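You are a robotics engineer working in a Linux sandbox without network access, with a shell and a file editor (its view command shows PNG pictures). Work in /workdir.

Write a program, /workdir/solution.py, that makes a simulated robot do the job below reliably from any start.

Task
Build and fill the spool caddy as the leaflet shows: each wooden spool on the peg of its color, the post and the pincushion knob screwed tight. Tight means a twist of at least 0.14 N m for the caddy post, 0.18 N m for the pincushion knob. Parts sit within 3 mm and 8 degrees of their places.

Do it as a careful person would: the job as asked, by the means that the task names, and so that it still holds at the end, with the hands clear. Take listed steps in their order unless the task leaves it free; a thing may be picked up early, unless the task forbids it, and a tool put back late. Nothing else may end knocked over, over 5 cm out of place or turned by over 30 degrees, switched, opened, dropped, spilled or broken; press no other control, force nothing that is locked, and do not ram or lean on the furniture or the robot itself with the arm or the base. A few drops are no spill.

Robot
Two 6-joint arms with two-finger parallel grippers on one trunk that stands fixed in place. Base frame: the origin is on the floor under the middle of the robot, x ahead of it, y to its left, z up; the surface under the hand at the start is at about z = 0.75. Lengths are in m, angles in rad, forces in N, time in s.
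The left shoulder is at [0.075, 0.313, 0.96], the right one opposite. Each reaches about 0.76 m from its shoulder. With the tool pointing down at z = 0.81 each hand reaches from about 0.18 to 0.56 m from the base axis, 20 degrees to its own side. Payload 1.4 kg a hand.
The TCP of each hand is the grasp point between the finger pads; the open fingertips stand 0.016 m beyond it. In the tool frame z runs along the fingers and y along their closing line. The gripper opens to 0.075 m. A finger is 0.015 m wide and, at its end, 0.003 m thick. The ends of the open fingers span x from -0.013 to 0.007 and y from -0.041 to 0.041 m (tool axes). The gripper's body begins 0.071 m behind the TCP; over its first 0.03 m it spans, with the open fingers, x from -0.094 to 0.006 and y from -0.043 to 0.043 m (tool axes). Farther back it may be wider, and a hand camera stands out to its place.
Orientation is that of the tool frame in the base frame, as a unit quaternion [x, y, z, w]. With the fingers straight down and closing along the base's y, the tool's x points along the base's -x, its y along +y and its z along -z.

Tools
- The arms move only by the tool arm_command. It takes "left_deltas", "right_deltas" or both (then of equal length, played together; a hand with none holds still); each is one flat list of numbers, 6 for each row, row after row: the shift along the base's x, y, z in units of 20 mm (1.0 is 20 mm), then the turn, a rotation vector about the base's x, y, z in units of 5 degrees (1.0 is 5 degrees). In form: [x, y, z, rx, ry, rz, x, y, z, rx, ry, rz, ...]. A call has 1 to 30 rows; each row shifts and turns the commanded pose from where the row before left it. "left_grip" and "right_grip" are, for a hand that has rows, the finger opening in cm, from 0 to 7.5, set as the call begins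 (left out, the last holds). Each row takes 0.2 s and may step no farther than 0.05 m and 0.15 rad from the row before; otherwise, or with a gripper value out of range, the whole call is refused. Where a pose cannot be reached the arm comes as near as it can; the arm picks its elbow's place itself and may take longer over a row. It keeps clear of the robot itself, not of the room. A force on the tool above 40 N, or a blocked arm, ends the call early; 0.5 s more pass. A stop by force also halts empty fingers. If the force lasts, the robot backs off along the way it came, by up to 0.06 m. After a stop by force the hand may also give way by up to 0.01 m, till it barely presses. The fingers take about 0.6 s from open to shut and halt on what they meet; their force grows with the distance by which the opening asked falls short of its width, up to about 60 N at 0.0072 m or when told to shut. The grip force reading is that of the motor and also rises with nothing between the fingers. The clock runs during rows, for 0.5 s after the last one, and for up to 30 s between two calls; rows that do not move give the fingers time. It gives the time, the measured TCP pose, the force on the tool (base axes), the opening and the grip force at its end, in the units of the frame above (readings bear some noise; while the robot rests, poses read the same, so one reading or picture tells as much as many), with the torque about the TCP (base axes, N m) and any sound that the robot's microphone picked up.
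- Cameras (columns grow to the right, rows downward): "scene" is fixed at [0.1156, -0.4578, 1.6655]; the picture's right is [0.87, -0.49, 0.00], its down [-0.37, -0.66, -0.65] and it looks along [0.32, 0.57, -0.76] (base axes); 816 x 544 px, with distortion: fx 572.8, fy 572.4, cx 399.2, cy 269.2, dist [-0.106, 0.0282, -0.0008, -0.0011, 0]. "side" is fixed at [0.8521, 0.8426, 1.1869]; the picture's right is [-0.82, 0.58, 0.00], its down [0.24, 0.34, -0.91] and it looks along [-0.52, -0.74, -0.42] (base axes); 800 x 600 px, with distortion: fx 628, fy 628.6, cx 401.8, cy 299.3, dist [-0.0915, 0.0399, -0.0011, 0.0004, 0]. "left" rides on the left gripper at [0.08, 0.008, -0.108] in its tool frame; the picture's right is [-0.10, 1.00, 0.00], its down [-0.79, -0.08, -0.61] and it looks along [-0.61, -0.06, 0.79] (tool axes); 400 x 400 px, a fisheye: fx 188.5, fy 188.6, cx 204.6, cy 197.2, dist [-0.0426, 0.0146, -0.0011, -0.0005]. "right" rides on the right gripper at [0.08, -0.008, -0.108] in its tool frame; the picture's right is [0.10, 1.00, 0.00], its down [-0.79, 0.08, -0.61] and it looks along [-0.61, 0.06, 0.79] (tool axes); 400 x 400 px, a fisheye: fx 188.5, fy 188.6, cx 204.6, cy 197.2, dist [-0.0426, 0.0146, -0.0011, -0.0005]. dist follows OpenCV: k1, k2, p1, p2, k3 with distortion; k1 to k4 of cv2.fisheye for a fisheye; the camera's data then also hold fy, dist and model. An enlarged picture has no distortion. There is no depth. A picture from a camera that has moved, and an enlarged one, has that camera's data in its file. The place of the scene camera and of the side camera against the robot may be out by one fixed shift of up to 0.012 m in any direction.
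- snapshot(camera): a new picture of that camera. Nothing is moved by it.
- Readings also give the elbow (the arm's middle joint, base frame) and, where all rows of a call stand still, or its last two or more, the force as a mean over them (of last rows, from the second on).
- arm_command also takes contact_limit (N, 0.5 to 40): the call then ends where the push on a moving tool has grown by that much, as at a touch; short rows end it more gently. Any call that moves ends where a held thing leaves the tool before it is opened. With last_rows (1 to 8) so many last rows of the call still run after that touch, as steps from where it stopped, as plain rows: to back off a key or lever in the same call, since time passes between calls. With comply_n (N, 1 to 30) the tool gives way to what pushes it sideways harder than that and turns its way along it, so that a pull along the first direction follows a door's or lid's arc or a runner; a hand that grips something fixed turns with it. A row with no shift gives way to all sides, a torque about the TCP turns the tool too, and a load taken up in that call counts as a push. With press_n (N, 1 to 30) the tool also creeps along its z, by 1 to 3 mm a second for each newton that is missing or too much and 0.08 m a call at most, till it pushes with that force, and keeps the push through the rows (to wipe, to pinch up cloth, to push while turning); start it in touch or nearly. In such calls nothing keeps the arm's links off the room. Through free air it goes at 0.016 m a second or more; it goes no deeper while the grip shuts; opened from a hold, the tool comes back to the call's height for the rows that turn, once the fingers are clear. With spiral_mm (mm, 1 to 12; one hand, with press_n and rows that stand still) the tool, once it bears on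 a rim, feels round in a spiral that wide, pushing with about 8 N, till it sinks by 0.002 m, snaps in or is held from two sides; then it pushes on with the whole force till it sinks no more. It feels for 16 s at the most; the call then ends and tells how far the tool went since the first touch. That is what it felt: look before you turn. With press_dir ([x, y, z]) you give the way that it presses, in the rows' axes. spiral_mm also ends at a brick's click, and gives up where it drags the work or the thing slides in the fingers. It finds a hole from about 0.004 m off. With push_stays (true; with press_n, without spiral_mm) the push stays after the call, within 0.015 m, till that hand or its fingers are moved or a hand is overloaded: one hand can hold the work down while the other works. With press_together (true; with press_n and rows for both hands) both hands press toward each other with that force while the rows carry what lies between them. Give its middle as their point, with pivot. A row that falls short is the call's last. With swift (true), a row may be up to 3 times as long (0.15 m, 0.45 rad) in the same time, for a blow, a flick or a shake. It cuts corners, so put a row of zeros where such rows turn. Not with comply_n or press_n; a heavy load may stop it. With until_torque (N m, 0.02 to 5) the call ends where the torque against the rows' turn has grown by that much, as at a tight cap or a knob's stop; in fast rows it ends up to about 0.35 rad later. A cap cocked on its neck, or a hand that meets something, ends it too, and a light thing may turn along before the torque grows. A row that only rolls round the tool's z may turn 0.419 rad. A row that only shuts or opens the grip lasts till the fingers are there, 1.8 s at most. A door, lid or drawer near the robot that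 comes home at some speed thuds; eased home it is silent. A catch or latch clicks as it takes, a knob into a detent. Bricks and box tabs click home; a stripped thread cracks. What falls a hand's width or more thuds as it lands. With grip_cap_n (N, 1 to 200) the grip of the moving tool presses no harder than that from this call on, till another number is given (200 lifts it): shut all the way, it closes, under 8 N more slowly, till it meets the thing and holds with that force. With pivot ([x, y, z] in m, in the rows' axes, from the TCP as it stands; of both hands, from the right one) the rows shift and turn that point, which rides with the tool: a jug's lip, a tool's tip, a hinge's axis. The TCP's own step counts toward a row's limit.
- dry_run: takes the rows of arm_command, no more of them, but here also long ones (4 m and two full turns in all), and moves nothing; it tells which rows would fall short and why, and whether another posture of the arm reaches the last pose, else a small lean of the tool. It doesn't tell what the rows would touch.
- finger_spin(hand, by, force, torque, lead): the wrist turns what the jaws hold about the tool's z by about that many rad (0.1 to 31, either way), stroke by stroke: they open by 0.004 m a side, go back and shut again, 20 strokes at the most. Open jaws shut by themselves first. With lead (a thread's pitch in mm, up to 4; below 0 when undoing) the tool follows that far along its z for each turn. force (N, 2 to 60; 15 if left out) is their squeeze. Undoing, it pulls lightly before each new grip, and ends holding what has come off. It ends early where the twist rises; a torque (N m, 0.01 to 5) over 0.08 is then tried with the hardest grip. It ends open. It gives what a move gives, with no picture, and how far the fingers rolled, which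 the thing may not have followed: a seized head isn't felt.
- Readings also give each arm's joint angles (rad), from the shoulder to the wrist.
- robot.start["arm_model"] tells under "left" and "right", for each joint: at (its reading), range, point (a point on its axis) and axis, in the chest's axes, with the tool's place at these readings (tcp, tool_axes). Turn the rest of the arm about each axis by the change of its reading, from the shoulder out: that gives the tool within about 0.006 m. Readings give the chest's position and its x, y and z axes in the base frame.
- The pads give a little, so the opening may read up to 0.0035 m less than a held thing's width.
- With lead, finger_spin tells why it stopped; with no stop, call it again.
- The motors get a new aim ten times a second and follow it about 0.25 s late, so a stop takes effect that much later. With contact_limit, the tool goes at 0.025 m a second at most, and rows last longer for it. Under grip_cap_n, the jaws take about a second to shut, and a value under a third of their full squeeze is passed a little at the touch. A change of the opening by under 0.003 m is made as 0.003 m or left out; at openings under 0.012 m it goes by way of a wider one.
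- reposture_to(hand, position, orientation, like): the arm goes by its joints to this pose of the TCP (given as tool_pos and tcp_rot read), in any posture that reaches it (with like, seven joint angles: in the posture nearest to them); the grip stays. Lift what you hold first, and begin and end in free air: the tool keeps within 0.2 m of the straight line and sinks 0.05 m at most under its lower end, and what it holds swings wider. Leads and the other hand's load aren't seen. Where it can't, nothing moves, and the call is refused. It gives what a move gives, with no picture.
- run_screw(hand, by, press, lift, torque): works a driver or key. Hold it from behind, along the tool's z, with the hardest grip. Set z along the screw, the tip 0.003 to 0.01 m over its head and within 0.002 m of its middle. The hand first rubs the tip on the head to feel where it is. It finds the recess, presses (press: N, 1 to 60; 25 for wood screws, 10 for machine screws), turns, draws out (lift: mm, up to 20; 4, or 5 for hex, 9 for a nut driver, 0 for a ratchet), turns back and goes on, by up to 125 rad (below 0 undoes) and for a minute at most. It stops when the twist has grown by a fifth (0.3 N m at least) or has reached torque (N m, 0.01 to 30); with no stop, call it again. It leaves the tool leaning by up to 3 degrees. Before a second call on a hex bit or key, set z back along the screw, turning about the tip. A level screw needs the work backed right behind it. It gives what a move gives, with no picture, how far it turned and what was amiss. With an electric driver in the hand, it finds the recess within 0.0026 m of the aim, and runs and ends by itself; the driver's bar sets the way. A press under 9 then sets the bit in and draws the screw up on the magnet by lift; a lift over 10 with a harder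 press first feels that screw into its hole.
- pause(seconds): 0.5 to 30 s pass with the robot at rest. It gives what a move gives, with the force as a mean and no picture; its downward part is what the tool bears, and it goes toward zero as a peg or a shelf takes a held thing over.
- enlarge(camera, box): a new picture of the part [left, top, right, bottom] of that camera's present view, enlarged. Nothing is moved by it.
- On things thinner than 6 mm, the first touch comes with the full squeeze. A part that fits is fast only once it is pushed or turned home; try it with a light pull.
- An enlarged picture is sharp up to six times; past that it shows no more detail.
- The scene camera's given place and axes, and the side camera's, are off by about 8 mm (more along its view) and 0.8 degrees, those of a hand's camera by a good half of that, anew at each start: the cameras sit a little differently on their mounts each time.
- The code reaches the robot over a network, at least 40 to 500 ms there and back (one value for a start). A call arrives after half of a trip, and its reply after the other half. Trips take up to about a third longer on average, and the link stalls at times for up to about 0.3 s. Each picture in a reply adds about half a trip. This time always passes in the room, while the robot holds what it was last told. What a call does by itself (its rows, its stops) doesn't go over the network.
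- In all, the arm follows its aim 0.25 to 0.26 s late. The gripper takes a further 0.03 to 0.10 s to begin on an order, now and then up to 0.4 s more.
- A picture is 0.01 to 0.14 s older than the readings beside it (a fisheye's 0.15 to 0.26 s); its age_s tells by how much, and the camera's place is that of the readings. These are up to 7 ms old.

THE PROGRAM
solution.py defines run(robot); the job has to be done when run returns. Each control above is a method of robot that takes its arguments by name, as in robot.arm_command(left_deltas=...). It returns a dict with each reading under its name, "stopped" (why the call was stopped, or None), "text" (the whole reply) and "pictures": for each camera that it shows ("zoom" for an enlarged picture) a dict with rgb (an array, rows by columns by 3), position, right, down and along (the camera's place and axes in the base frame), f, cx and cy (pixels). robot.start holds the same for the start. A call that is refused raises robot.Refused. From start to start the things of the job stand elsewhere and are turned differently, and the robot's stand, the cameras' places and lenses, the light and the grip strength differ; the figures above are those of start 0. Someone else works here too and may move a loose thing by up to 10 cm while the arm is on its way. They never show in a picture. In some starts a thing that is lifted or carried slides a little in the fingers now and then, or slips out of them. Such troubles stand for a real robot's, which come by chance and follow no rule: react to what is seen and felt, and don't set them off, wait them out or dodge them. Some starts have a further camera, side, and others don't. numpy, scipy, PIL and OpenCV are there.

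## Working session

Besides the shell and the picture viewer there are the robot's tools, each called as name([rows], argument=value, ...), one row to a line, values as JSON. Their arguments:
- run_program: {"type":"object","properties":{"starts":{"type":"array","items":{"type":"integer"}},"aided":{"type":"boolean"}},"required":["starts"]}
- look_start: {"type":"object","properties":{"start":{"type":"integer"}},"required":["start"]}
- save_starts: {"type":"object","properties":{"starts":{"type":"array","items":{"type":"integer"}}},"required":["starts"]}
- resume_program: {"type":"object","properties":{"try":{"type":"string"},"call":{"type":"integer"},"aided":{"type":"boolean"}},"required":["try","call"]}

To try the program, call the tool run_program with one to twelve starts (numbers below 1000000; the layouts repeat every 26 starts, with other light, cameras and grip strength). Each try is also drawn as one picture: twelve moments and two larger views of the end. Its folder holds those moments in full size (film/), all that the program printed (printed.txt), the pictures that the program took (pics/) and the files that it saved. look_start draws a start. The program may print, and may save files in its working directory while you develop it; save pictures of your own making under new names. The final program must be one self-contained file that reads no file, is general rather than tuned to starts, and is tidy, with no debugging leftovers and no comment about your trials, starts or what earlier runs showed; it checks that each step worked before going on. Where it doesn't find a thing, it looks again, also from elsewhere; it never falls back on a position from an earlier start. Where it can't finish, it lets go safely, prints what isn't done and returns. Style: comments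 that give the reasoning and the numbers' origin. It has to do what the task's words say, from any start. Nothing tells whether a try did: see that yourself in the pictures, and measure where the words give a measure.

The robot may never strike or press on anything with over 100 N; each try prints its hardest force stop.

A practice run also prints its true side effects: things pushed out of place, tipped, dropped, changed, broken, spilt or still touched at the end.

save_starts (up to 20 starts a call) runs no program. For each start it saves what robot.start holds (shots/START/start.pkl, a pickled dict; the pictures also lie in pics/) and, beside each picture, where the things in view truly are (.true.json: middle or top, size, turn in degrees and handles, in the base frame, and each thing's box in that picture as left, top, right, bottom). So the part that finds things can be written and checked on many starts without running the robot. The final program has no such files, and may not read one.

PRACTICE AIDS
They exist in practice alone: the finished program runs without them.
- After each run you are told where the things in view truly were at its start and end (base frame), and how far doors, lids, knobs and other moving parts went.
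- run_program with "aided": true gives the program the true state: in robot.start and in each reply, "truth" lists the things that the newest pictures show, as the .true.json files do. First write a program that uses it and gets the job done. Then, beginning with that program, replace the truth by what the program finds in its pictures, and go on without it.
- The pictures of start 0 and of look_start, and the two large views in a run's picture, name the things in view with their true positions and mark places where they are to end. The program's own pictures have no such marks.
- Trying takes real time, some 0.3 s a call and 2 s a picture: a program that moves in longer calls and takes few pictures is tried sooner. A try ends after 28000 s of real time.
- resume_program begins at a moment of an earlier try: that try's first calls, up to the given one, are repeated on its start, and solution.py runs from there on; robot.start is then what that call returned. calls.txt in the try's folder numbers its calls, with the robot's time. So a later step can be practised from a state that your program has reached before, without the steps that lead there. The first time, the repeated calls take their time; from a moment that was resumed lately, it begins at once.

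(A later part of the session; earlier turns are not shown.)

View /workdir/ends039_0.png

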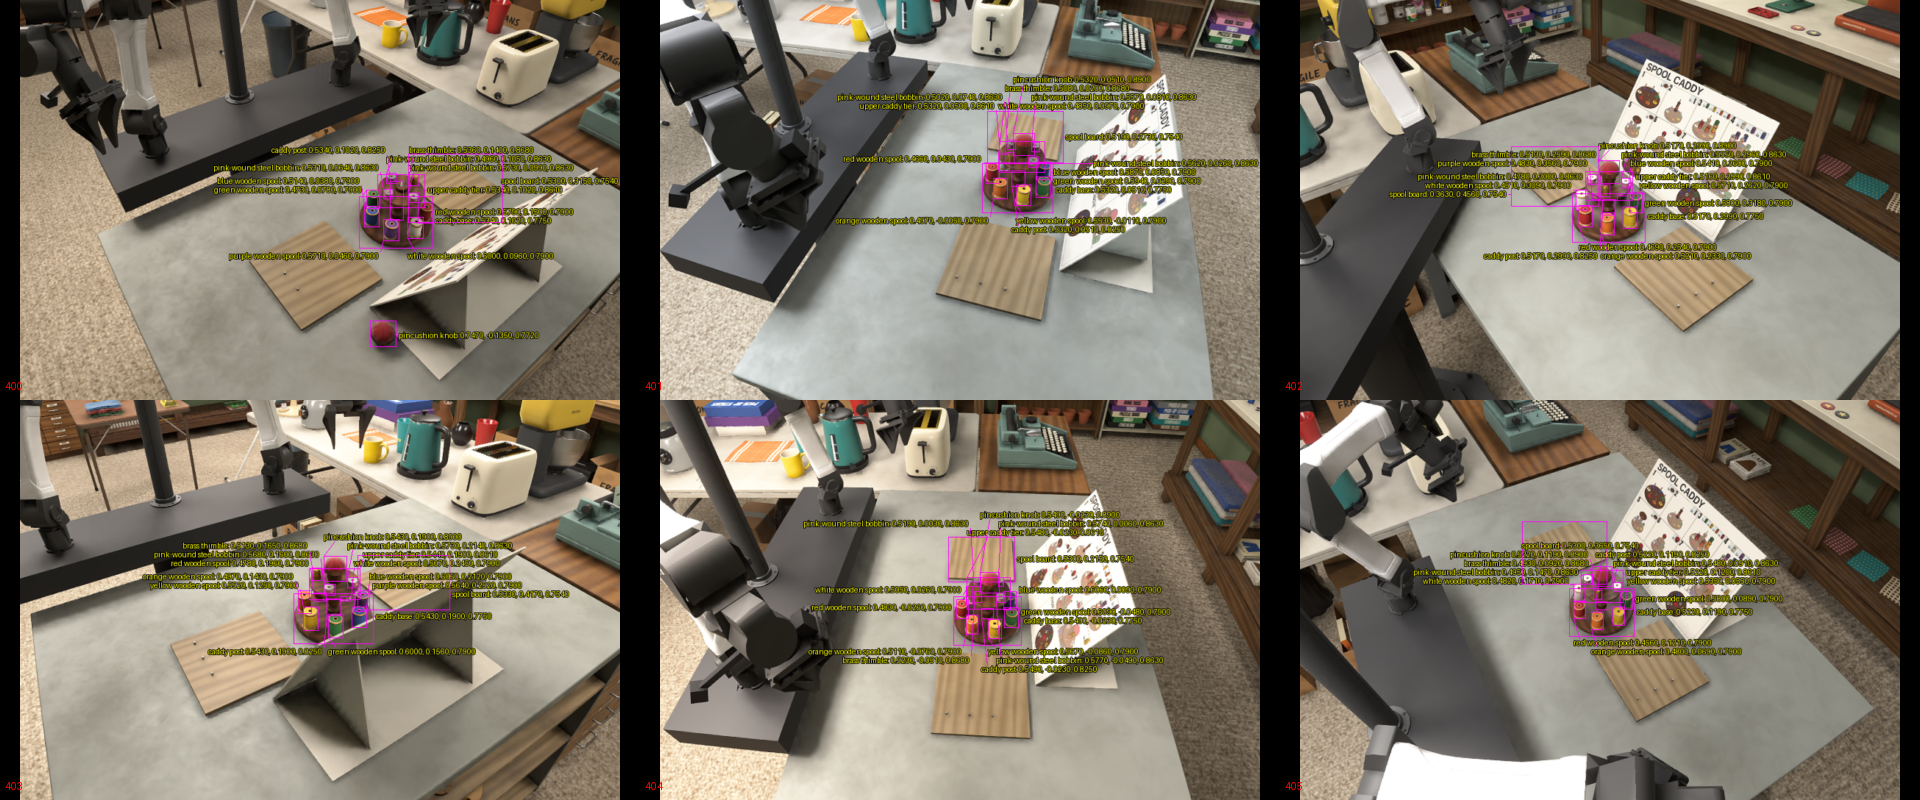

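View /workdir/ends039_1.png

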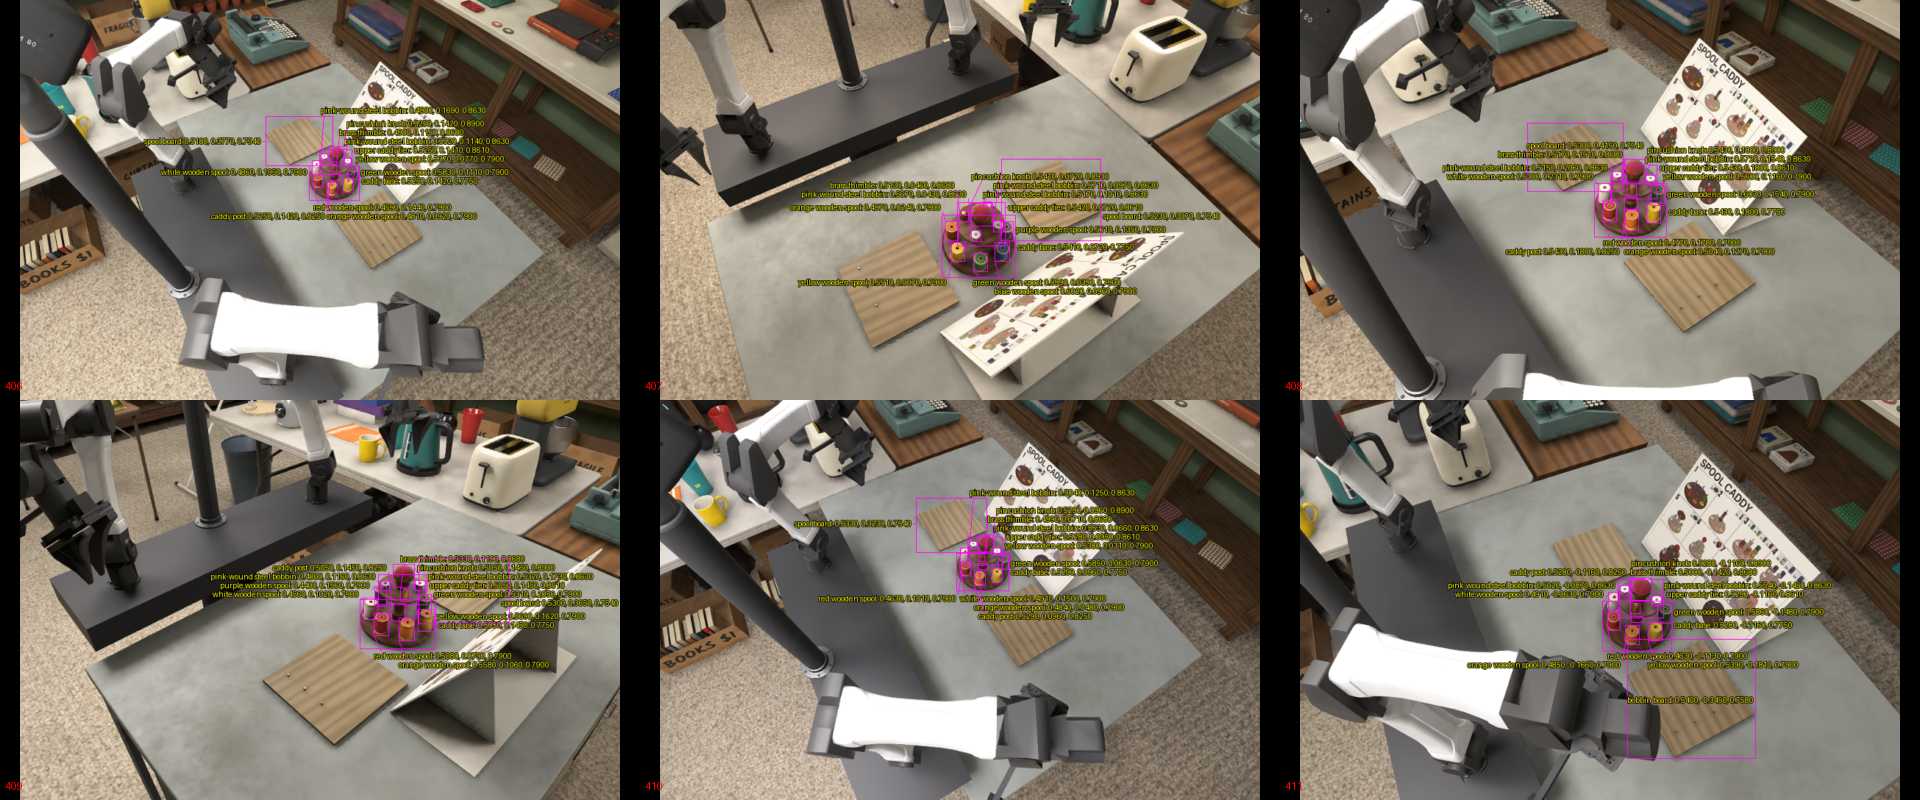

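```bash
cd /workdir && cat src/60_planning.py
```

```text
# ---------------------------------------------------------------------------------------------
# Planning: many hand poses are tried in thought, and the least strained and cramped one is taken.
# Costs are in points: about 1 for a plain move, above 4 for an awkward one, inf for none.
# ---------------------------------------------------------------------------------------------

HOVER = 0.045       # the hand looks from this high above a grasp: the fingertips clear a spool's top
LET_GO = 0.009      # how much wider than a part the fingers open to leave it
HEADINGS = np.arange(0, 360, 10) * DEG

# How the hand may lean at a grip point, and the cost of each. The flatter it lies, the farther it reaches, but
# the less its pads pass a part's middle: 5 mm at 60 degrees. A shorter grip squirts the part out, so it aims deeper.
PITCHES = np.r_[np.arange(-45, 46, 5), np.arange(48, 71, 2)] * DEG
LEANS = shift(x=1.5 * MM * (PITCHES > 44 * DEG)) @ tool_facing(0, PITCHES) @ inverse(PAD)
LEAN_COSTS = 3 * np.maximum(PITCHES - 50 * DEG, 0)


@dataclass
class Grasp:
    arm: Arm
    tool: np.ndarray
    held: np.ndarray        # the part's pose in the tool frame
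    width: float
    opening: float
    cost: float

    @property
    def foot(self):
        """Where the held part's foot is now, going by the readings."""
        return (self.arm.tool @ self.held)[:3, 3]


@dataclass
class Step:
    """Carry a part to goal, which is a seat's pose or a free spot; or first turn the caddy clockwise by spin."""
    part: Thing
    grasp: Grasp
    goal: np.ndarray
    cost: float
    seat: Seat = None
    spin: float = 0.0


def ways_to_take(kind, T):
    """Families of grasps with level fingers: (tools, the part's poses once gripped, widths, costs, girth)."""
    shape, middle, tilt, leaning = kind.shape, kind.shape.middle(T), tilt_of(T), heading_of(T[:3, 2])
    heights, widths, costs = np.array(kind.grips).T * [[MM], [MM], [1]]
    girth, grips, leans = kind.girth * MM, np.arange(len(heights)), np.arange(len(LEANS))
    if tilt < 15 * DEG:
        grip, heading, lean = grid(grips, HEADINGS, leans)
        turned = shape.placed(middle, heading)
        yield (turned @ shift(z=heights[grip]) @ LEANS[lean], T if kind is TIER_KIND else turned,
               widths[grip], costs[grip] + LEAN_COSTS[lean], girth)
        return
    flat = abs(tilt - np.pi / 2) < 12 * DEG
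    grip, end, back, lean = grid(grips, [0, 1][:1 + kind.either_end], [0, np.pi], leans)
    lying = shape.placed(middle, leaning + np.pi * end, np.where(end, np.pi - tilt, tilt))
    points = (lying @ shift(z=heights[grip]))[:, :3, 3]
    # A part may be taken askew: it swings into line as the fingers close. One that leans on something may topple
    # then, and from 30 degrees on it may jam corner to corner; the post's short shoulder does so even before that.
    for skew in np.array([0, -15, 15, -30, 30, -45, 45]) * DEG:
        risk = ((3 if flat else 6) + 4 * (heights[grip] > 0.07)) * abs(skew) + 6 * max(abs(skew) - 15 * DEG, 0)
        yield (pose(position=points) @ turn(2, leaning + back + skew) @ LEANS[lean], about(points, turn(2, skew)) @ lying, widths[grip],
               costs[grip] + LEAN_COSTS[lean] + risk, girth / np.cos(skew) + min(shape.height, 0.03) * abs(np.tan(skew)))
    if flat and kind.either_end:
        # It may also be taken by its two ends.
        side, skew, lean = grid([-np.pi / 2, np.pi / 2], np.array([0, -15, 15]) * DEG, leans)
        yield (pose(position=middle + 0.002 * UP) @ turn(2, leaning + side + skew) @ LEANS[lean], about(middle, turn(2, skew)) @ T,
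               shape.height + 0 * side, 0.5 + LEAN_COSTS[lean] + 3 * abs(skew), shape.height + 0.2 * girth)


class Planner:
    def __init__(self, world, arms):
        self.world, self.arms = world, arms
        self.dice, self.whim = np.random.default_rng(0), 0.0        # after a failure, whim brings other grasps up
        self.barred = []        # tool poses at which a grasp has failed
        self.slack = 0.0        # the hand's balls are generous; where nothing else works they may overlap things by this much

    def solids(self, arm, *without):
        """The world's solids and the other hand, at home; the robot keeps its hands well apart."""
        other = next(other for other in self.arms if other is not arm)
        return self.world.solids(*without) + [(other.true(other.home) @ shift(-0.02, 0, -0.11), (0.13, 0.15))]

    def strain(self, arm, tools):
        """Cost of the postures. Near a joint's end or with a twisted wrist the arm is least exact."""
        costs = np.full(len(tools), np.inf)
        near = np.nonzero(arm.margin(arm.posture(tools)) > -0.15)[0]
        q = arm.solve(tools[near])
        margin = np.minimum(arm.margin(q), arm.margin(arm.solve(shift(z=HOVER) @ tools[near])))
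        costs[near] = np.where(margin > 0.02, 1.5 * np.clip(1 - margin / 0.25, 0, 1) ** 2 + np.abs(q[:, 4:]) @ [0.4, 0.15], np.inf)
        return costs

    def cramp(self, arm, tools, opening, solids, own=(), slack=0.0):
        """Cost of coming straight down to these poses: each solid nearer than 9 mm counts; own only bar the way."""
        rises = np.array([0, 0.012, 0.026, HOVER])
        poses = (shift(z=rises)[:, None] @ tools).reshape(-1, 4, 4)
        gap = clearances(arm, poses, hand_balls(opening), [*own, *solids], 9 * MM).reshape(len(rises), len(tools), -1).min(0)
        ground = np.array([len(half) == 3 and T[2, 2] > 0.99 for T, half in solids])
        costs = (1 - gap[:, len(own):] / (9 * MM)) ** 2 @ np.where(ground, 0.3, 2.5)
        gap[:, len(own):] += self.slack + slack
        return np.where(gap.min(1) > 0.5 * MM, costs, np.inf)

    def blindness(self, arm, tools, points, solids):
        """Cost of the camera's view of these points: how many stretches of the sight line are barred."""
        eyes = (tools @ arm.camera)[:, :3, 3]
        line = eyes[:, None] + np.linspace(0.2, 0.85, 8)[:, None] * (points - eyes)[:, None]
        return 1.5 * np.any([distances(line, solid).min(1) < 2 * MM for solid in solids], 0)

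    def grasps(self, part, T):
        """For each arm and each way that the part can sit in its hand, the best grasp at T."""
        best = {}
        for arm in self.arms:
            solids, own = self.solids(arm, part), solids_of(part.kind, T)
            # At the edge of its reach the hand may grip higher, which lets it lie flatter, and as a last resort
            # so short that the pads only just pass the part's middle. Both are shares of the part's girth.
            inward = (arm.mount - T[:3, 3]) * [1, 1, 0]
            makeshifts = list(product([0, 0.18], [0, 0.15]))[:4 if 0.67 < length(inward) < REACH else 1]
            for (tools, gripped, widths, liking, girth), (high, short) in product(ways_to_take(part.kind, T), makeshifts):
                tools = pose(position=part.kind.girth * MM * (high * UP + short * unit(inward))) @ tools
                helds = inverse(tools) @ gripped
                costs = self.strain(arm, tools) + liking + 8 * high + 20 * short + self.whim * self.dice.random(len(tools))
                for failed in self.barred:
                    costs += 2.0 * ((length((tools - failed)[:, :3, 3]) < 0.02) & (length((tools - failed)[:, :3, 2]) < 25 * DEG))
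                able = np.nonzero(costs < np.inf)[0]
                if not len(able):
                    continue
                # The fingers flare toward the palm, where they could catch a neighbour as they shut.
                shut = gaps(tools[able], finger_balls(widths.min()), [solid for solid in solids if len(solid[1]) == 2], MM).min(1)
                costs[able] += np.where(shut + self.slack > 0, 0, np.inf)
                if part.kind is POST_KIND:
                    # Swinging into line, the long post shoves aside what is in its way: a point for each centimetre.
                    costs[able] -= 100 * gaps(np.broadcast_to(gripped, tools.shape)[able], balls_of(part.kind, np.eye(4)), solids, 0.0).min(1)
                costs[able] += 0.5 * self.blindness(arm, shift(z=HOVER) @ tools[able], part.kind.shape.middle(T), solids)
                # The hand comes down within 2 mm; less room than 7 mm a side is a last resort.
                for room, dislike in ((0.014, 0.0), (0.007, 1.5)):
                    opening = min(girth + room, WIDEST)
                    for i, cost in zip(able, costs[able] + dislike + self.cramp(arm, tools[able], opening, solids, own)):
                        key = arm, np.round(helds[i] * 300).astype(int).tobytes()
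                        if cost < (best[key].cost if key in best else np.inf):
                            best[key] = Grasp(arm, tools[i], helds[i], widths[i], opening, cost)
        return list(best.values())

    def adjusted(self, part, grasp, before):
        """The grasp, planned for the part at before, moved along to where it now is; None if that will not do."""
        if part.T is None:
            return None
        arm, middle, axis = grasp.arm, part.kind.shape.middle(before), part.T[:3, 2]
        axis = -axis if part.kind.either_end and axis @ before[:3, 2] < 0 else axis
        swing = (wrap(yaw_of(part.T) - yaw_of(before), np.pi / 2) if part.kind is TIER_KIND
                 else heading_of(axis) - heading_of(before[:3, 2]) if tilt_of(before) > 15 * DEG else 0.0)
        tools = (pose(position=part.middle) @ turn(2, swing) @ pose(position=-middle) @ grasp.tool)[None]
        cost = self.strain(arm, tools) + self.cramp(arm, tools, grasp.opening, self.solids(arm, part), solids_of(part.kind, part.T), MM)
        alike = length(part.middle - middle) < 0.012 and axis @ before[:3, 2] > np.cos(10 * DEG)
        return replace(grasp, tool=tools[0], cost=0.0) if alike and cost[0] < grasp.cost + 1.5 else None

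    def carrying(self, part, grasps, goal, seat=None, yaws=HEADINGS, slack=0.0):
        """The best step that sets the part down at goal, turned about the vertical by one of yaws; or None."""
        yaws = np.arange(4) * np.pi / 2 if seat and part.kind is TIER_KIND else np.array(yaws)
        goals, best = about(part.kind.shape.middle(goal), turn(2, yaws)) @ goal, None
        for arm in self.arms:
            own = [grasp for grasp in grasps if grasp.arm is arm]
            if not own:
                continue
            which, yaw = grid(np.arange(len(own)), np.arange(len(yaws)))
            tools = goals[yaw] @ inverse(np.array([grasp.held for grasp in own]))[which]
            costs = self.strain(arm, tools) + np.array([grasp.cost for grasp in own])[which] + self.whim * self.dice.random(len(tools))
            if seat:
                # At a pitch near 40 degrees the camera has the best view of part and peg; past 52 it sees the host edge on.
                pitch = np.arctan2(-tools[:, 2, 0], -tools[:, 2, 2])
                costs += 1.2 * np.abs(pitch - 40 * DEG) + 8 * np.maximum(pitch - 52 * DEG, 0)
                # From a steep hand the knob hides what is put on the tier.
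                costs += 5 * np.maximum(15 * DEG - pitch, 0) * (seat.host is self.world.tier)
                # A nearly straight arm cannot be jogged finely toward or away from its shoulder.
                costs += 6 * np.clip(1 - (arm.solve(tools)[:, 2] - JOINT_LOW[2]) / 0.4, 0, 1) ** 2
            solids, order = self.solids(arm, part), np.argsort(costs)
            for batch in np.array_split(order, len(order) // 100 + 1):
                batch = batch[costs[batch] < (best.cost if best else np.inf)]
                if not len(batch):
                    break
                opening = max(own[k].width for k in which[batch]) + LET_GO
                totals = costs[batch] + self.cramp(arm, tools[batch], opening, solids, slack=slack)
                if seat:
                    lift = (seat.peg + 0.004) * UP
                    totals += self.blindness(arm, pose(position=lift) @ tools[batch], goal[:3, 3] + lift, solids)
                if totals.min() < (best.cost if best else np.inf):
                    i = batch[totals.argmin()]
                    best = Step(part, own[which[i]], goals[yaw[i]], totals.min(), seat)
        return best

    def seating(self, part, grasps, limit):
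        """The step that seats the part for less than limit, if need be after a turn of the caddy; or None."""
        world = self.world
        base, seats = world.base.T, world.free_seats(part)
        turnable = world.post.tight and length(seats[0].T[:2, 3]) > 0 and grasps
        for spin in np.arange(0, 360 if turnable else 1, 45) * DEG:
            world.follow(world.base, base @ turn(2, -spin))
            steps = [self.carrying(part, grasps, seat.pose, seat) for seat in seats]
            world.follow(world.base, base)
            step = min(filter(None, steps), key=lambda step: step.cost, default=None)
            if step and step.cost < limit:
                step.spin = spin
                return step
        return None

    def spots(self, part, heading=0.0, tilt=0.0):
        """Poses at which a part turned like this can rest on flat, free ground, nearest to the base first."""
        world, shape = self.world, part.kind.shape
        points = np.stack(grid(np.arange(0.24, 0.7, 0.04), np.arange(-0.48, 0.6, 0.04), [TABLE]), -1)
        points = points[np.argsort(length(points - world.base.T[:3, 3]))]
        body = carry(shape.placed(np.zeros(3), heading, tilt), shape.rims)
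        outlines = points[:, None] + body * [1, 1, 0] + 0.008 * unit(body * [1, 1, 0])
        ground = world.ground(outlines)
        room = np.min([distances(outlines + 0.024 * UP, solid).min(1) for solid in world.solids(part) if len(solid[1]) == 2], 0)
        # The leaflet stands about 0.45 m from the front edge of a table of 1.2 by 0.75 m, square to it and in its middle.
        back, aside, _ = np.moveaxis(carry(inverse(world.leaflet), outlines), -1, 0)
        free = (back > -0.46) & (np.abs(aside) < 0.48) & ((back < -0.02) | (np.abs(aside) > 0.24))
        fit = free.all(1) & (np.ptp(ground, axis=1) == 0) & (room > 0.022)
        points[:, 2] = ground[:, 0] - body[:, 2].min()
        return shape.placed(points[fit], heading, tilt)

    def staging(self, part, grasps, goals, onward, yaws=HEADINGS):
        """The best step to one of the first few resting poses that will do, counting the cost that onward finds from there."""
        steps = filter(None, (self.carrying(part, grasps, goal, yaws=yaws) for goal in goals))
        rated = (replace(step, cost=step.cost + onward(step.goal)) for step in islice(steps, 30))
        return min(islice((step for step in rated if step.cost < np.inf), 5), key=lambda step: step.cost, default=None)

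    def seating_cost(self, part, T, limit):
        step = self.seating(part, self.grasps(part, T), limit)
        return step.cost + step.spin if step else np.inf

    def fetching(self, part, grasps, limit):
        """For a part that lies beyond a grasp that stands it up: the step that lays it down better."""
        def onward(T):
            middle = part.kind.shape.middle(T)
            raising = self.carrying(part, self.grasps(part, T), shift(*middle[:2], self.world.ground(middle)))
            return min(self.seating_cost(part, T, limit), raising.cost + 3 if raising else np.inf)

        goals = np.concatenate([self.spots(part, heading, np.pi / 2) for heading in HEADINGS[::3]])
        # Close to an arm the hand can lean back as well as forward. Chance mixes places and headings.
        away = np.min([length((goals[:, :3, 3] - arm.mount)[:, :2]) for arm in self.arms], 0)
        return self.staging(part, grasps, goals[np.argsort(away + 0.2 * self.dice.random(len(goals)))], onward, [0.0])

    def next_step(self, part, limit):
        """The next step toward the part's seat: straight there, or by way of a spot where it is taken anew."""
        grasps = self.grasps(part, part.T)
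        for limit in (limit, 2 * limit, np.inf) if grasps else ():
            good = [grasp for grasp in grasps if grasp.cost < limit]
            # Turning the caddy first is quick and safe, so it is preferred to a seat that is only just good enough.
            step = (self.seating(part, good, limit - 1.5) or self.seating(part, good, limit)
                    or self.staging(part, good, self.spots(part), lambda T: self.seating_cost(part, T, limit))
                    or tilt_of(part.T) > 15 * DEG and self.fetching(part, good, limit))
            if step:
                return step
        return None

    def aside(self, part, grasps, clear_of):
        """The step that just sets the part down on a free spot away from clear_of, standing if it can; or None."""
        # One that has swung in the fingers may have to be laid down one end first.
        for tilt in np.array([0, 90, 102, 78, 114, 66]) * DEG:
            goals = self.spots(part, tilt=tilt)
            step = self.staging(part, grasps, goals[length(goals[:, :3, 3] - clear_of) > 0.15], lambda T: 0.0)
            if step:
                return step
        return None

    def clearing(self, part):
        """The step that takes away a loose part which keeps the hand from this one; or None."""
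        others = [(other, other.T) for other in self.world.loose(part.middle, 0.22) if other is not part]
        culprit = None
        for other, _ in others[:4]:
            other.T = None
            if self.next_step(part, 8):
                culprit = other
                break
        for other, T in others:
            other.T = T
        return culprit and self.aside(culprit, self.grasps(culprit, culprit.T), part.middle)

    def stands(self, arm, count):
        """Joint settings, as unlike as can be, from which the hand's camera sees the base; the nearest first."""
        middle = self.world.base.T[:3, 3] + 0.02 * UP
        heading, pitch, distance, high, wide = self.dice.uniform(
            [-100 * DEG, -30 * DEG, 0.26, 0.1, -0.3], [100 * DEG, 45 * DEG, 0.48, 0.5, 0.3], (4000, 5)).T
        cameras = tool_facing(heading_of(middle - arm.mount) + heading, pitch) @ arm.camera
        sight = (cameras[:, :3, :3] @ unit(np.c_[wide, -high, np.ones_like(wide)])[..., None])[..., 0]
        q = arm.solve(pose(cameras[:, :3, :3], middle - distance[:, None] * sight) @ inverse(arm.camera))
        q = q[(arm.margin(q) > 0.05) & (np.abs(q[:, 4:]) < [0.9, 1.5]).all(1)]
        # An arm that is not yet calibrated may be 3 cm off, and parts that are not yet found may stand 12 cm tall.
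        tools, solids = arm.true(q), self.solids(arm, self.world.base) + [(shift(z=TABLE), (2.0, 2.0, 0.085))]
        q = q[(clearances(arm, tools, hand_balls(WIDEST), solids, 0.06).min(1) == 0.06) & (self.blindness(arm, tools, middle, solids[:-1]) == 0)]
        if len(q) < count:
            raise Trouble(f'the {arm.name} hand has no room to look round')
        chosen = [q[np.abs(q - q.mean(0)).sum(1).argmin()]]
        while len(chosen) < count:
            chosen.append(q[length((q[:, None] - chosen) * [2, 1.5, 1.5, 1, 1, 0.5]).min(1).argmax()])
        ordered = [arm.goal]
        while chosen:
            ordered.append(chosen.pop(int(np.abs(chosen - ordered[-1]).max(1).argmin())))
        return ordered[1:]

    def turning(self, part):
        """The best grasp for turning a seated part clockwise, and how far one stroke from it can go."""
        kind, best = part.kind, (np.inf, None, 0.0)
        for arm in self.arms:
            for (height, width, cost), pitch in product(np.array(kind.grips) * [MM, MM, 1], np.arange(30, 56, 5) * DEG):
                tools = pose(position=part.T[:3, 3] + height * UP) @ tool_facing(HEADINGS, pitch) @ inverse(PAD)
                costs = self.strain(arm, tools) + cost
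                able, opening = costs < np.inf, kind.girth * MM + 0.018
                if able.any():
                    costs[able] += self.cramp(arm, tools[able], opening, self.solids(arm, part), solids_of(kind, part.T))
                for count in range(3, 12):
                    strokes = np.array([np.roll(costs, k) for k in range(count + 1)])
                    # Long strokes save time; the thickest grip passes on the most torque.
                    totals = strokes.max(0) + 22 / count - 300 * width
                    i = totals.argmin()
                    if totals[i] < best[0]:
                        best = totals[i], Grasp(arm, tools[i], inverse(tools[i]) @ part.T, width, opening, totals[i]), count * 10 * DEG
        if best[1] is None:
            raise Trouble(f'no hand can turn the {kind.name}')
        return best[1:]

    def route(self, arm, T, load=None, floor=None):
        """Goals that take the hand, and its load (part, pose in the hand), up, across and down to T."""
        balls = np.r_[hand_balls(arm.opening), finger_balls(arm.grip)]
        solids = self.solids(arm, *load[:1]) if load else self.solids(arm)
        if load:
            balls = np.r_[balls, balls_of(load[0].kind, load[1])]
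        if floor:
            solids.append((shift(z=floor - 0.5), (2.0, 2.0, 0.5)))
        ends, best = np.array([arm.true(arm.goal), T]), (np.inf, None)
        for hump, rise, pull in product([0, 0.2, 0.4], [0, 0.03, 0.06, 0.1, 0.15, 0.22], [0, 0.06, 0.15]):
            detour = 4 * (rise + pull) + 3 * hump
            if detour > best[0]:
                continue
            # Both ends are raised above the lower one's level, and drawn in toward the shoulder.
            lifts = np.maximum(ends[:, 2, 3].min() + rise - ends[:, 2, 3], 0)
            tops = pose(position=lifts[:, None] * UP - pull * unit((ends[:, :3, 3] - arm.mount) * [1, 1, 0])) @ ends
            up, down = arm.line(tops[0], 0.12), arm.line(T, 0.12, tops[1])
            # In between, the shoulder may lift by hump (rad), which asks nothing of a wrist that is at its end.
            across = arm.sweep(arm.solve(tops[1]), up[-1])
            across[:, 1] -= hump * np.sin(np.linspace(0, np.pi, len(across) + 1)[1:])
            goals = np.r_[up, across, down]
            if arm.margin(goals).min() < min(arm.margin(arm.goal), 0) - 0.03:
                continue
            # The arm trails and cuts corners by up to 15 mm. Only at the very ends is it as exact as planned.
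            poses = arm.true(np.linspace(np.r_[[arm.goal], goals[:-1]], goals, 3, axis=1)[:, 1:].reshape(-1, 6))
            wanted = np.minimum(0.6 * length(between(poses[:, None], ends) * np.repeat([1, 0.1], 3)).min(1) - 2 * MM, 0.025)
            short = np.maximum(wanted[:, None] - clearances(arm, poses, balls, solids, 0.025), 0).max(0)
            cost = ((short / 0.012) ** 2).sum() + detour
            if cost < best[0]:
                best = cost, goals, short.max()
        if best[1] is None or best[2] > 0.025:
            raise Trouble(f'the {arm.name} hand has no clear way')
        return best[1]
```

```bash
cd /workdir && wc -l runs/039_start400/calls.txt; grep -n "615\|644" runs/039_start400/calls.txt | cut -c1-200 | head; sed -n 605,660p runs/039_start400/calls.txt | cut -c1-170; cat dev/log.py dev/trace.py dev/opt2.py; ls dev
```

```text
1529 runs/039_start400/calls.txt
354:354 615.3 s arm_command
615:615 1003.9 s enlarge
644:644 1065.4 s enlarge
605 999.9 s enlarge
606 1000.3 s enlarge
607 1000.7 s enlarge
608 1001.1 s enlarge
609 1001.5 s enlarge
610 1001.9 s enlarge
611 1002.3 s enlarge
612 1002.7 s enlarge
613 1003.1 s enlarge
614 1003.5 s enlarge
615 1003.9 s enlarge
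616 1004.3 s enlarge
617 1007.1 s enlarge
618 1009.0 s reposture_to
619 1013.7 s arm_command
620 1018.0 s arm_command
621 1018.2 s enlarge
622 1018.6 s enlarge
623 1034.0 s reposture_to
624 1038.8 s arm_command
625 1039.0 s enlarge
626 1039.4 s enlarge
627 1044.0 s arm_command
628 1045.5 s arm_command
629 1047.5 s arm_command
630 1053.4 s arm_command
631 1053.6 s enlarge
632 1060.0 s enlarge
633 1060.8 s enlarge
634 1061.3 s enlarge
635 1061.7 s enlarge
636 1062.1 s enlarge
637 1062.5 s enlarge
638 1063.0 s enlarge
639 1063.3 s enlarge
640 1063.7 s enlarge
641 1064.1 s enlarge
642 1064.6 s enlarge
643 1065.0 s enlarge
644 1065.4 s enlarge
645 1065.8 s enlarge
646 1066.2 s enlarge
647 1066.6 s enlarge
648 1067.0 s enlarge
649 1067.4 s enlarge
650 1067.8 s enlarge
651 1071.0 s enlarge
652 1073.1 s reposture_to
653 1077.8 s arm_command
654 1082.3 s arm_command
655 1082.5 s enlarge
656 1082.9 s enlarge
657 1084.8 s reposture_to
658 1089.5 s arm_command
659 1089.8 s enlarge
660 1090.2 s enlarge
import pickle, time, traceback, io, sys, builtins
np.set_printoptions(precision=2, suppress=True, linewidth=220)
class Logged:
    """Wraps the robot: records every call for offline replay."""
    def __init__(s, robot):
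        s.r = robot; s.start = robot.start; s.Refused = robot.Refused; s.f = open('log.pkl', 'wb'); s.n = 0; s.truth = {}
        s.clock = robot.start['clock']; s.put('start', {}, robot.start)
    def put(s, name, k, r):
        r = dict(r); r['pictures'] = {c: {**p, 'rgb': cv2.imencode('.png', p['rgb'])[1]} for c, p in r.get('pictures', {}).items()}
        pickle.dump((name, k, r), s.f); s.f.flush(); s.clock = r.get('clock', s.clock); s.n += 1
        for t in r.get('truth', []): s.truth[t['name'] + (str(t['centre']) if 'bobbin' in t['name'] else '')] = t
    def __getattr__(s, name):
        def f(**k):
            try: r = getattr(s.r, name)(**k)
            except s.Refused as e:
                pickle.dump((name, k, {'refused': str(e)}), s.f); s.f.flush(); raise
            s.put(name, k, r); return r
        return f
_OUT, _REPLAY = [], []
def say(*a):
    line = ' '.join(('%.2f' % x if isinstance(x, float) else str(x)) for x in a)
    if _OUT: _OUT[0].write('[%d %.0f] ' % (_OUT[1].n, _OUT[1].clock) + line + '\n'); _OUT[0].flush()
    else: builtins.print('[%d]' % _REPLAY[0].n if _REPLAY else '', line)
def logged(main):
    def run(robot):
        if type(robot).__name__ == 'Replay': _REPLAY[:] = [robot]; return main(robot)
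        r = Logged(robot); _OUT[:] = [open('say.txt', 'w'), r]; t = time.time()
        try: main(r)
        except Exception: say(traceback.format_exc()); print(traceback.format_exc()[-700:])
        say('real time', time.time() - t)
    return run
def draw(view, items, k=2):
    im = cv2.resize(view.rgb[..., ::-1], None, fx=k, fy=k, interpolation=cv2.INTER_CUBIC)
    for shape, T in items:
        for u in visible_edges(view, shape, T, [i for i in items if i[1] is not T and hasattr(i[0], 'cast')], 5)[1]:
            cv2.circle(im, tuple(np.round(((u + 0.5) * k - 0.5) * 16).astype(int).tolist()), 14, (255, 255, 0), -1, cv2.LINE_AA, 4)
    return im


_KINDS = {k.name: k for k in [BASE_KIND, POST_KIND, TIER_KIND, KNOB_KIND, BOBBIN_KIND, THIMBLE_KIND, *SPOOL_KINDS.values()]}
class _P(pickle.Pickler):
    def persistent_id(s, o):
        if o is s.robot: return 'robot'
        if isinstance(o, Kind): return 'k:' + o.name
        if isinstance(o, np.ndarray) and o.dtype == np.uint8 and o.ndim == 3: return 'z:%d,%d,%d' % o.shape
        if isinstance(o, (type, Shape, type(say))):
            for k, v in globals().items():
                if v is o and k[0] != '_': return 'g:' + k
class _U(pickle.Unpickler):
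    def persistent_load(s, k):
        return s.robot if k == 'robot' else _KINDS[k[2:]] if k[0] == 'k' else np.zeros(eval(k[2:]), np.uint8) if k[0] == 'z' else globals()[k[2:]]
def save_state(robot, name, state):
    if not _OUT: return
    with open('state_%s.pkl' % name, 'wb') as f:
        p = _P(f); p.robot = robot; p.dump(state)
    say('STATE', name, 'after call', robot.n - 1)
def load_state(robot, path):
    u = _U(open(path, 'rb')); u.robot = robot; return u.load()
MAX_SETBACKS, RESUME, ONLY_SURVEY, MAX_CLOCK = 12, None, False, 3000
_U6 = np.repeat([1000, 1 / DEG], 3)
_N = {'setbacks': 0}
class Enough(BaseException): pass
def print(*a):
    say('PRINT', *a); builtins.print(*a)
    if str(a[0]).startswith('Setback'):
        _N['setbacks'] += 1
        if _N['setbacks'] >= MAX_SETBACKS: raise Enough()
def check_clock():
    if _OUT and _OUT[1].clock > MAX_CLOCK: raise Enough()
def after(cls, name):
    def deco(f):
        old = getattr(cls, name) if cls else globals()[name]
        def new(*a, **k):
            t = time.process_time(); r = old(*a, **k); _N['cpu'] = time.process_time() - t; f(r, *a, **k); check_clock(); return r
        setattr(cls, name, new) if cls else globals().__setitem__(name, new)
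    return deco
def short(part): return part.kind.name.replace(' spool', '').split()[-1]
def where(part): return 'none' if part.T is None else '%s t%.0f' % ((part.middle * 1000).round().astype(int), tilt_of(part.T) / DEG)
def vs_truth(look, part):
    truth = look.rig.robot.truth
    if 'caddy base' not in truth or part.T is None: return ''
    word = {'upper tier': 'tier', 'caddy post': 'post'}.get(part.kind.name, part.kind.name.split()[0])
    cands = [t for t in truth.values() if word in t['name'].split()]
    if not cands: return '?'
    b = truth['caddy base']; B = shift(*b['centre'][:2], TABLE) @ turn(2, b['yaw'] * DEG)
    p = carry(shift(*(B - look.world.base.T)[:3, 3]), part.middle[None])[0]
    t = min(cands, key=lambda t: length(p - t['centre']))
    return 'err %s t%d' % (((p - t['centre']) * 1000).round().astype(int), t['tilt'])
@after(Lookout, 'overview')
def _(r, s):
    w = s.world; rel = inverse(w.base.T) @ w.leaflet
    say('overview base', w.base.T[:2, 3] * 1000, yaw_of(w.base.T) / DEG, 'true', [s.rig.robot.truth.get('caddy base', {}).get(k) for k in ('centre', 'yaw')], 'leaflet', w.leaflet[:2, 3] * 1000, yaw_of(w.leaflet) / DEG,
        'boards', [(b[:2, 3] * 1000).round().tolist() + [round(yaw_of(b) / DEG), h] for b, h in w.boards], 'true', [(t['centre'][:2], t['yaw']) for t in s.rig.robot.truth.values() if 'board' in t['name']])
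@after(None, 'calibrate')
def _(r, arms, sightings, base):
    for arm, own in zip(arms, sightings):
        e = np.array([between(arm.true(q) @ arm.camera @ seen, r) * _U6 for q, seen, w in own])
        say('calib', arm.name, len(own), 'rms', np.sqrt((e ** 2).mean(0)), 'offset', arm.offset * 1000)
@after(Lookout, 'search')
def _(r, s, names=None, thorough=False):
    say('search', names, thorough, 'cpu', _N['cpu'], '; '.join('%s %s' % (short(p), vs_truth(s, p) or where(p)) for p in s.world.parts if not p.seat))
@after(Lookout, 'confirm')
def _(r, s, part, names):
    if not r: say('  GONE', short(part), where(part))
@after(Planner, 'next_step')
def _(r, s, part, limit):
    if not r: return say('plan', short(part), where(part), 'NONE')
    t = r.grasp.tool
    say('plan', short(part), where(part), r.grasp.arm.name, 'cost', float(r.cost), 'spin %.0f' % (r.spin / DEG) if r.spin else 'seat' if r.seat else 'stage %s t%.0f' % (r.goal[:2, 3], tilt_of(r.goal) / DEG),
        'pitch %.0f open %.0f' % (np.arctan2(-t[2, 0], -t[2, 2]) / DEG, r.grasp.opening * 1000), 'q', r.grasp.arm.solve(t), 'cpu', _N['cpu'])
@after(Planner, 'adjusted')
def _(r, s, part, grasp, before):
    say('  hover', 'gone' if part.T is None else (part.middle - part.kind.shape.middle(before)) * 1000, where(part), 'ok' if r else 'REPLAN', 'sunk %.1f' % (part.sunk * 1000))
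@after(Job, 'descend')
def _(r, s, arm, tool): say('  down err', between(tool, arm.tool)[:3] * 1000, 'F', arm.force)
@after(Lookout, 'in_hand')
def _(r, s, arm, part, held): say('  held', (r - held)[:3, 3] * 1000, 'swing %.1f' % (length((r - held)[:3, 2]) / DEG), 'open %.1f/%.1f' % (arm.opening * 1000, arm.grip * 1000), 'sup', _N.get('sup'))
@after(None, 'refit_held')
def _(r, *a): _N['sup'] = r and float(r.support)
@after(None, 'register')
def _(r, *a): _N['reg'] = _N.get('reg', '') + ('+' if r is not None else '-')
@after(Lookout, 'gauge')
def _(r, s, arm, part, seat, held=None, known=False):
    reg = _N.pop('reg', '')
    if r[0] is None: return say('  gauge NONE', reg)
    m = -misplacement(part, r[0], seat.pose) * _U6; R = turn(2, -heading_of(-arm.tool[:3, 0] + arm.tool[:3, 2]))[:3, :3]
    say('  gauge' if held is not None else '  inspect', R @ m[:3], 'lean', R @ m[3:], reg, 'sup', _N['sup'] if held is not None else '', 'dheld', (r[1] - held)[:3, 3] * 1000 if held is not None else '')
@after(Rig, 'jog')
def _(r, s, arm, change, rows=1, free=False):
    _N.setdefault('jogs', []).append((''.join(str(j + 1) for j in np.nonzero(change)[0]), arm.tool.copy()))
@after(Rig, 'wiggle')
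def _(r, s, arm, point, force):
    _N['jogs'][-1] = ('W', arm.tool.copy())
@after(Job, 'let_go')
def _(r, s, grasp):
    if [j for j in _N.pop('jogs', []) if j[0] == 'W']: say('  wiggled down')
@after(Job, 'enter')
def _(r, s, grasp, top): say('  enter', 'OK' if r else 'BLOCKED', _jogs(grasp, top))
def _jogs(grasp, top):
    sl = grasp.arm.slant(grasp.foot); out = []
    for name, tool in _N.pop('jogs', []):
        off = (tool @ grasp.held - top)[:3, 3]; out.append('%s:%.1f@%.0f' % (name, length((off - off[2] * sl)[:2]) * 1000, off[2] * 1000))
    return ' '.join(out)
@after(Job, 'aim')
def _(r, s, grasp, top, above=0): say('  aim', _jogs(grasp, top), 'b', grasp.arm.bias[1:3] * 1000, 's', grasp.arm.stiction[1:3] * 1000)
@after(Job, 'stroke')
def _(r, s, grasp, angle, press=0.0):
    tr = s.rig.robot.truth
    say('  stroke %.0f' % (angle / DEG), press, 'caddy %.1f' % (r / DEG), 'off', (s.world.base.T - grasp.tool @ PAD)[:2, 3] * 1000, 'drift', (s.world.base.T[:2, 3] - s.anchor[:2]) * 1000, [tr[k]['yaw'] for k in ('caddy base', 'caddy post', 'upper caddy tier', 'pincushion knob') if k in tr])
@after(Job, 'persist')
def _(r, s, task, *a, **k):
    if r and a and isinstance(a[0], Thing): save_state(s.rig.robot, str(s.world.parts.index(a[0])), s)
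    if r and task.__name__ == 'new' or task.__name__ == 'survey':
        save_state(s.rig.robot, 'survey', s)
        if ONLY_SURVEY: raise Enough()
@logged
def run(robot):
    try:
        if robot.start['clock'] > 1:
            job = load_state(robot, RESUME); Lookout.survey = lambda s: None
        else: job = Job(robot)
        _N['job'] = job
        job.run()
    except Enough: say('ENOUGH')
@after(Lookout, 'locate_tier')
def _(r, s):
    tr = s.rig.robot.truth
    say('  tier yaw rel %.1f' % (wrap(yaw_of(s.world.tier.T) - yaw_of(s.world.base.T), np.pi / 2) / DEG), [tr[k]['yaw'] for k in ('caddy base', 'upper caddy tier') if k in tr], 'abs %.1f' % (yaw_of(s.world.tier.T) / DEG))
@after(Lookout, 'still_seated')
def _(r, s, part):
    if not r: say('  NOT SEATED', short(part))
MAX_SETBACKS, MAX_CLOCK = 16, 3600
log.py
opt.py
opt2.py
opt3.py
trace.py
white.py
x1.py
x10.py
x11.py
x12.py
x13.py
x14.py
x2.py
x20.py
x3.py
x3lib.py
x4.py
x5.py
x6.py
x7.py
x8.py
x9.py
```

```bash
cd /workdir && sed -n 200,520p src/70_job.py
```

```text
            # Whatever happens now, the part stays: pulled off, it may jam and take the caddy along.
            self.carried, part.seat, part.T = None, seat, shift(z=part.thread) @ seat.pose
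            self.rig.move(arm, arm.line(home, 0.03))
            if (arm.tool - home)[2, 3] > 4 * MM:
                self.rig.wiggle(arm, grasp.foot, 3.5)
        self.let_go(grasp)
        self.inspect(arm, part)

    def inspect(self, arm, part):
        """Makes sure that a part which was let go sits on its seat."""
        seat = part.seat
        T, _ = self.lookout.gauge(arm, part, seat)
        if T is None:
            self.lookout.park(arm)
            sits = self.lookout.confirm(part, self.rig.cameras)
        else:
            # A part that is this near is round its peg. Only the wide thimble has room to be off its place there:
            # it may be by 3 mm, less 1 mm for the doubt of this measurement.
            off = misplacement(part, T, shift(z=part.thread) @ seat.pose)
            sits = length(off[:3]) < (2 if part.kind is THIMBLE_KIND else 5) * MM and length(off[3:]) < 6 * DEG
        if not sits:
            part.seat, part.T = None, T
            raise Trouble(f'the {part.kind.name} does not sit right')
        part.T = seat.pose if T is None else seat.pose @ turn(2, -off[5])

    # Turning, clockwise only: that is what tightens, so turning the caddy undoes nothing.

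    def reach_for(self, part):
        """Puts the open fingers round a seated part. Gives the grasp and how far a stroke from it can go."""
        for _ in range(3):
            (grasp, sweep), before = self.planner.turning(part), part.middle
            self.hover(grasp)
            self.lookout.locate_caddy(self.rig.cameras_from(grasp.arm))
            if length(part.middle - before) < 0.008:
                # A caddy that is far from where the hand left it was moved by someone, and may stay there.
                if self.anchor is None or length((part.middle - self.dragged)[:2]) > 0.045:
                    self.anchor = self.dragged = part.middle
                grasp.tool = pose(position=part.middle - before) @ grasp.tool
                self.descend(grasp.arm, grasp.tool)
                return grasp, sweep
        raise Trouble('the caddy does not stay in one place')

    def stroke(self, grasp, angle, press=0.0):
        """Grips, turns, lets go and comes back. Gives how far the caddy turned along."""
        arm, base = grasp.arm, self.world.base
        off = (base.T - grasp.tool @ PAD)[:3, 3] * [1, 1, 0]
        if length(off) > 0.02:
            raise Trouble('the caddy has shifted')
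        if length(off) > 0.003:
            grasp.tool = pose(position=off) @ grasp.tool
            self.rig.move(arm, arm.line(grasp.tool))
        centre, shares = (grasp.tool @ PAD)[:3, 3], np.linspace(0, 1, int(angle / 0.11) + 2)
        arc = about(centre, turn(2, -angle * shares)) @ grasp.tool
        # The hand's arc is not quite round and drags the caddy by some 5 mm. So each stroke draws it back toward
        # its place, but gently: the grip is so high up that a pull of twice as far tips the caddy.
        draw = (self.anchor - centre) * [1, 1, 0]
        forth = arm.solve(pose(position=shares[:, None] * unit(draw) * min(length(draw), 0.01)) @ arc)
        self.rig.move(arm, grip=grasp.width - SQUEEZE, settle=1)
        if not arm.holding:
            raise Trouble('the fingers missed what they were to turn')
        self.rig.move(arm, [*(arm.pushing(q, centre, -press * UP) for q in (forth[0], *forth, forth[-1])), forth[-1]], settle=0)
        moved = pose(position=((arm.tool @ PAD)[:3, 3] - centre) * [1, 1, 0])
        grasp.tool = moved @ grasp.tool
        self.rig.move(arm, grip=grasp.opening, settle=1)
        self.rig.move(arm, arm.solve(moved @ arc[::-1]), settle=1)
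        yaw = yaw_of(base.T)
        self.lookout.locate_caddy(self.rig.cameras_from(arm), angle)
        self.dragged = base.middle
        return wrap(yaw - yaw_of(base.T))

    def screw(self, part):
        """Turns the part until the whole caddy turns with it, though it is pressed onto the table."""
        grasp, sweep = self.reach_for(part)
        needed = 2 * np.pi * part.thread / PITCH
        for turned in np.arange(0, 2 * needed, sweep):
            if self.stroke(grasp, sweep, part.press) > 25 * DEG:
                break
            # Long past the thread's length it is the fingers that slip, at about 0.3 N m or more. If the caddy
            # follows them once it is not pressed, that shows that the thread is home.
            if turned > 1.35 * needed and self.stroke(grasp, sweep) > 25 * DEG:
                self.stroke(grasp, sweep, part.press)
                break
        else:
            raise Trouble(f'the {part.kind.name} does not get tight')
        self.rise(grasp.arm)
        T, _ = self.lookout.gauge(grasp.arm, part, part.seat)
        if T is not None and (T - part.seat.pose)[2, 3] > 1.5 * MM:
            raise Trouble(f'the {part.kind.name} binds before it is down')
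        part.tight = True

    def turn_caddy(self, angle, press=0.0):
        grasp, sweep = self.reach_for(self.world.knob if self.world.knob.tight else self.world.post)
        while angle > 8 * DEG:
            # The hand's give and the slip of the pads lose about 4 degrees a stroke.
            turned, press = self.stroke(grasp, min(angle + 4 * DEG, sweep), press), 0.0
            if turned < 3 * DEG:
                raise Trouble('the caddy does not turn')
            angle -= turned
        self.rise(grasp.arm)

    # The whole.

    def install(self, part):
        """Takes a part to its seat in as many steps as that needs."""
        for steps in range(8):
            if part.seat:
                return part.done or self.screw(part)
            if part.T is None:
                self.lookout.hunt(part)
            # With each step taken, a more awkward move is accepted rather than yet another step.
            step = self.planner.next_step(part, 4 + steps) or self.planner.slack and self.planner.clearing(part)
            if not step:
                if self.planner.slack > 0.005:      # even a tight squeeze will not do, so the sighting may be false
                    self.lookout.forget(part)
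                raise Trouble(f'no hand can get at the {part.kind.name}')
            if step.spin:
                self.turn_caddy(step.spin)
                continue
            self.planner.barred.append(step.grasp.tool)     # where it stays if something goes wrong
            if self.take(step):
                self.bring(step)
                self.put_on(step) if step.seat else self.set_down(step)
            self.planner.barred.pop()
        raise Trouble(f'the {part.kind.name} does not get any nearer to its seat')

    def unload(self):
        """Sets down what a hand still holds after a mishap: on a free spot if it is known how it is held, or else where it was taken."""
        step, grasp, arm = self.carried, self.carried.grasp, self.carried.grasp.arm
        self.rig.move(arm)
        if not arm.holding:
            step.part.T, self.carried = None, None
            return
        self.rise(arm, 0.035)
        self.carried = Step(step.part, grasp, grasp.tool @ grasp.held, 0.0)
        with suppress(Trouble):
            self.lookout.locate_caddy(self.rig.cameras)
        with suppress(Trouble):
            grasp.held = self.lookout.in_hand(arm, step.part, grasp.held)
            self.carried = self.planner.aside(step.part, [grasp], self.world.base.middle) or self.carried
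        self.lookout.go(arm, arm.solve(shift(z=0.03) @ self.carried.goal @ inverse(grasp.held)), (step.part, grasp.held))
        self.set_down(self.carried)

    def recover(self):
        """Gets the hands empty and clear, and takes stock."""
        if self.carried:
            self.unload()
        for arm in self.rig.arms:
            if arm.tool[2, 3] < TABLE + 0.2:
                if arm.holding:
                    self.rig.move(arm, grip=arm.opening + 0.004 + LET_GO)
                self.rise(arm)
        self.lookout.park(*self.rig.arms)
        if self.surveyed:
            self.lookout.locate_caddy(self.rig.cameras, np.pi / 2)
            if self.world.tier.seat:
                self.lookout.locate_tier()
            self.lookout.review(self.world.loose(self.world.base.middle, np.inf), self.rig.cameras)
        self.upset = False

    def persist(self, task, *arguments, attempts=8):
        """Tries a task till it works, clearing up in between and planning a little differently each time."""
        for attempt in range(attempts):
            self.planner.whim, self.planner.slack = 0.4 * min(attempt, 4), 0.002 * min(attempt, 4)
            try:
                if self.upset:
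                    self.recover()
                task(*arguments)
                return True
            except Trouble as trouble:
                print(f'Setback: {trouble}.')
                self.upset = True
                if self.rig.clock > PATIENCE:
                    break
        return False

    def turn_back(self, yaw):
        """Turns the caddy on till it faces as it did. The first stroke is pressed, which proves both threads once more."""
        self.turn_caddy((yaw_of(self.world.base.T) - yaw - 15 * DEG) % (2 * np.pi) + 15 * DEG, self.world.knob.press)

    def run(self):
        world = self.world
        self.surveyed = self.persist(self.lookout.survey, attempts=3)
        if self.surveyed:
            yaw = yaw_of(world.base.T)
            # A second round makes up for what went wrong in the first, or was upset later.
            for _ in range(2):
                # What fails is tried once more before the leaflet's next step is begun.
                for part in (part for stage in world.stages for part in 2 * stage):
                    if not part.done and world.ready_for(part):
                        self.persist(self.install, part)
                if world.knob.tight:
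                    self.persist(self.turn_back, yaw)
                self.persist(self.check, attempts=2)
                if all(part.done for part in world.parts):
                    break
        undone = [part.kind.name for part in world.parts if not part.done]
        print('Not done: ' + ', '.join(undone) + '.' if undone else 'The caddy is built and filled.')

    def check(self):
        """With the hands clear, makes sure that all that only sits on its peg is still there."""
        self.recover()
        for part in self.world.parts:
            if part.seat and not part.thread and part is not self.world.tier and not self.lookout.still_seated(part):
                part.seat, part.T = None, None


def run(robot):
    Job(robot).run()
```

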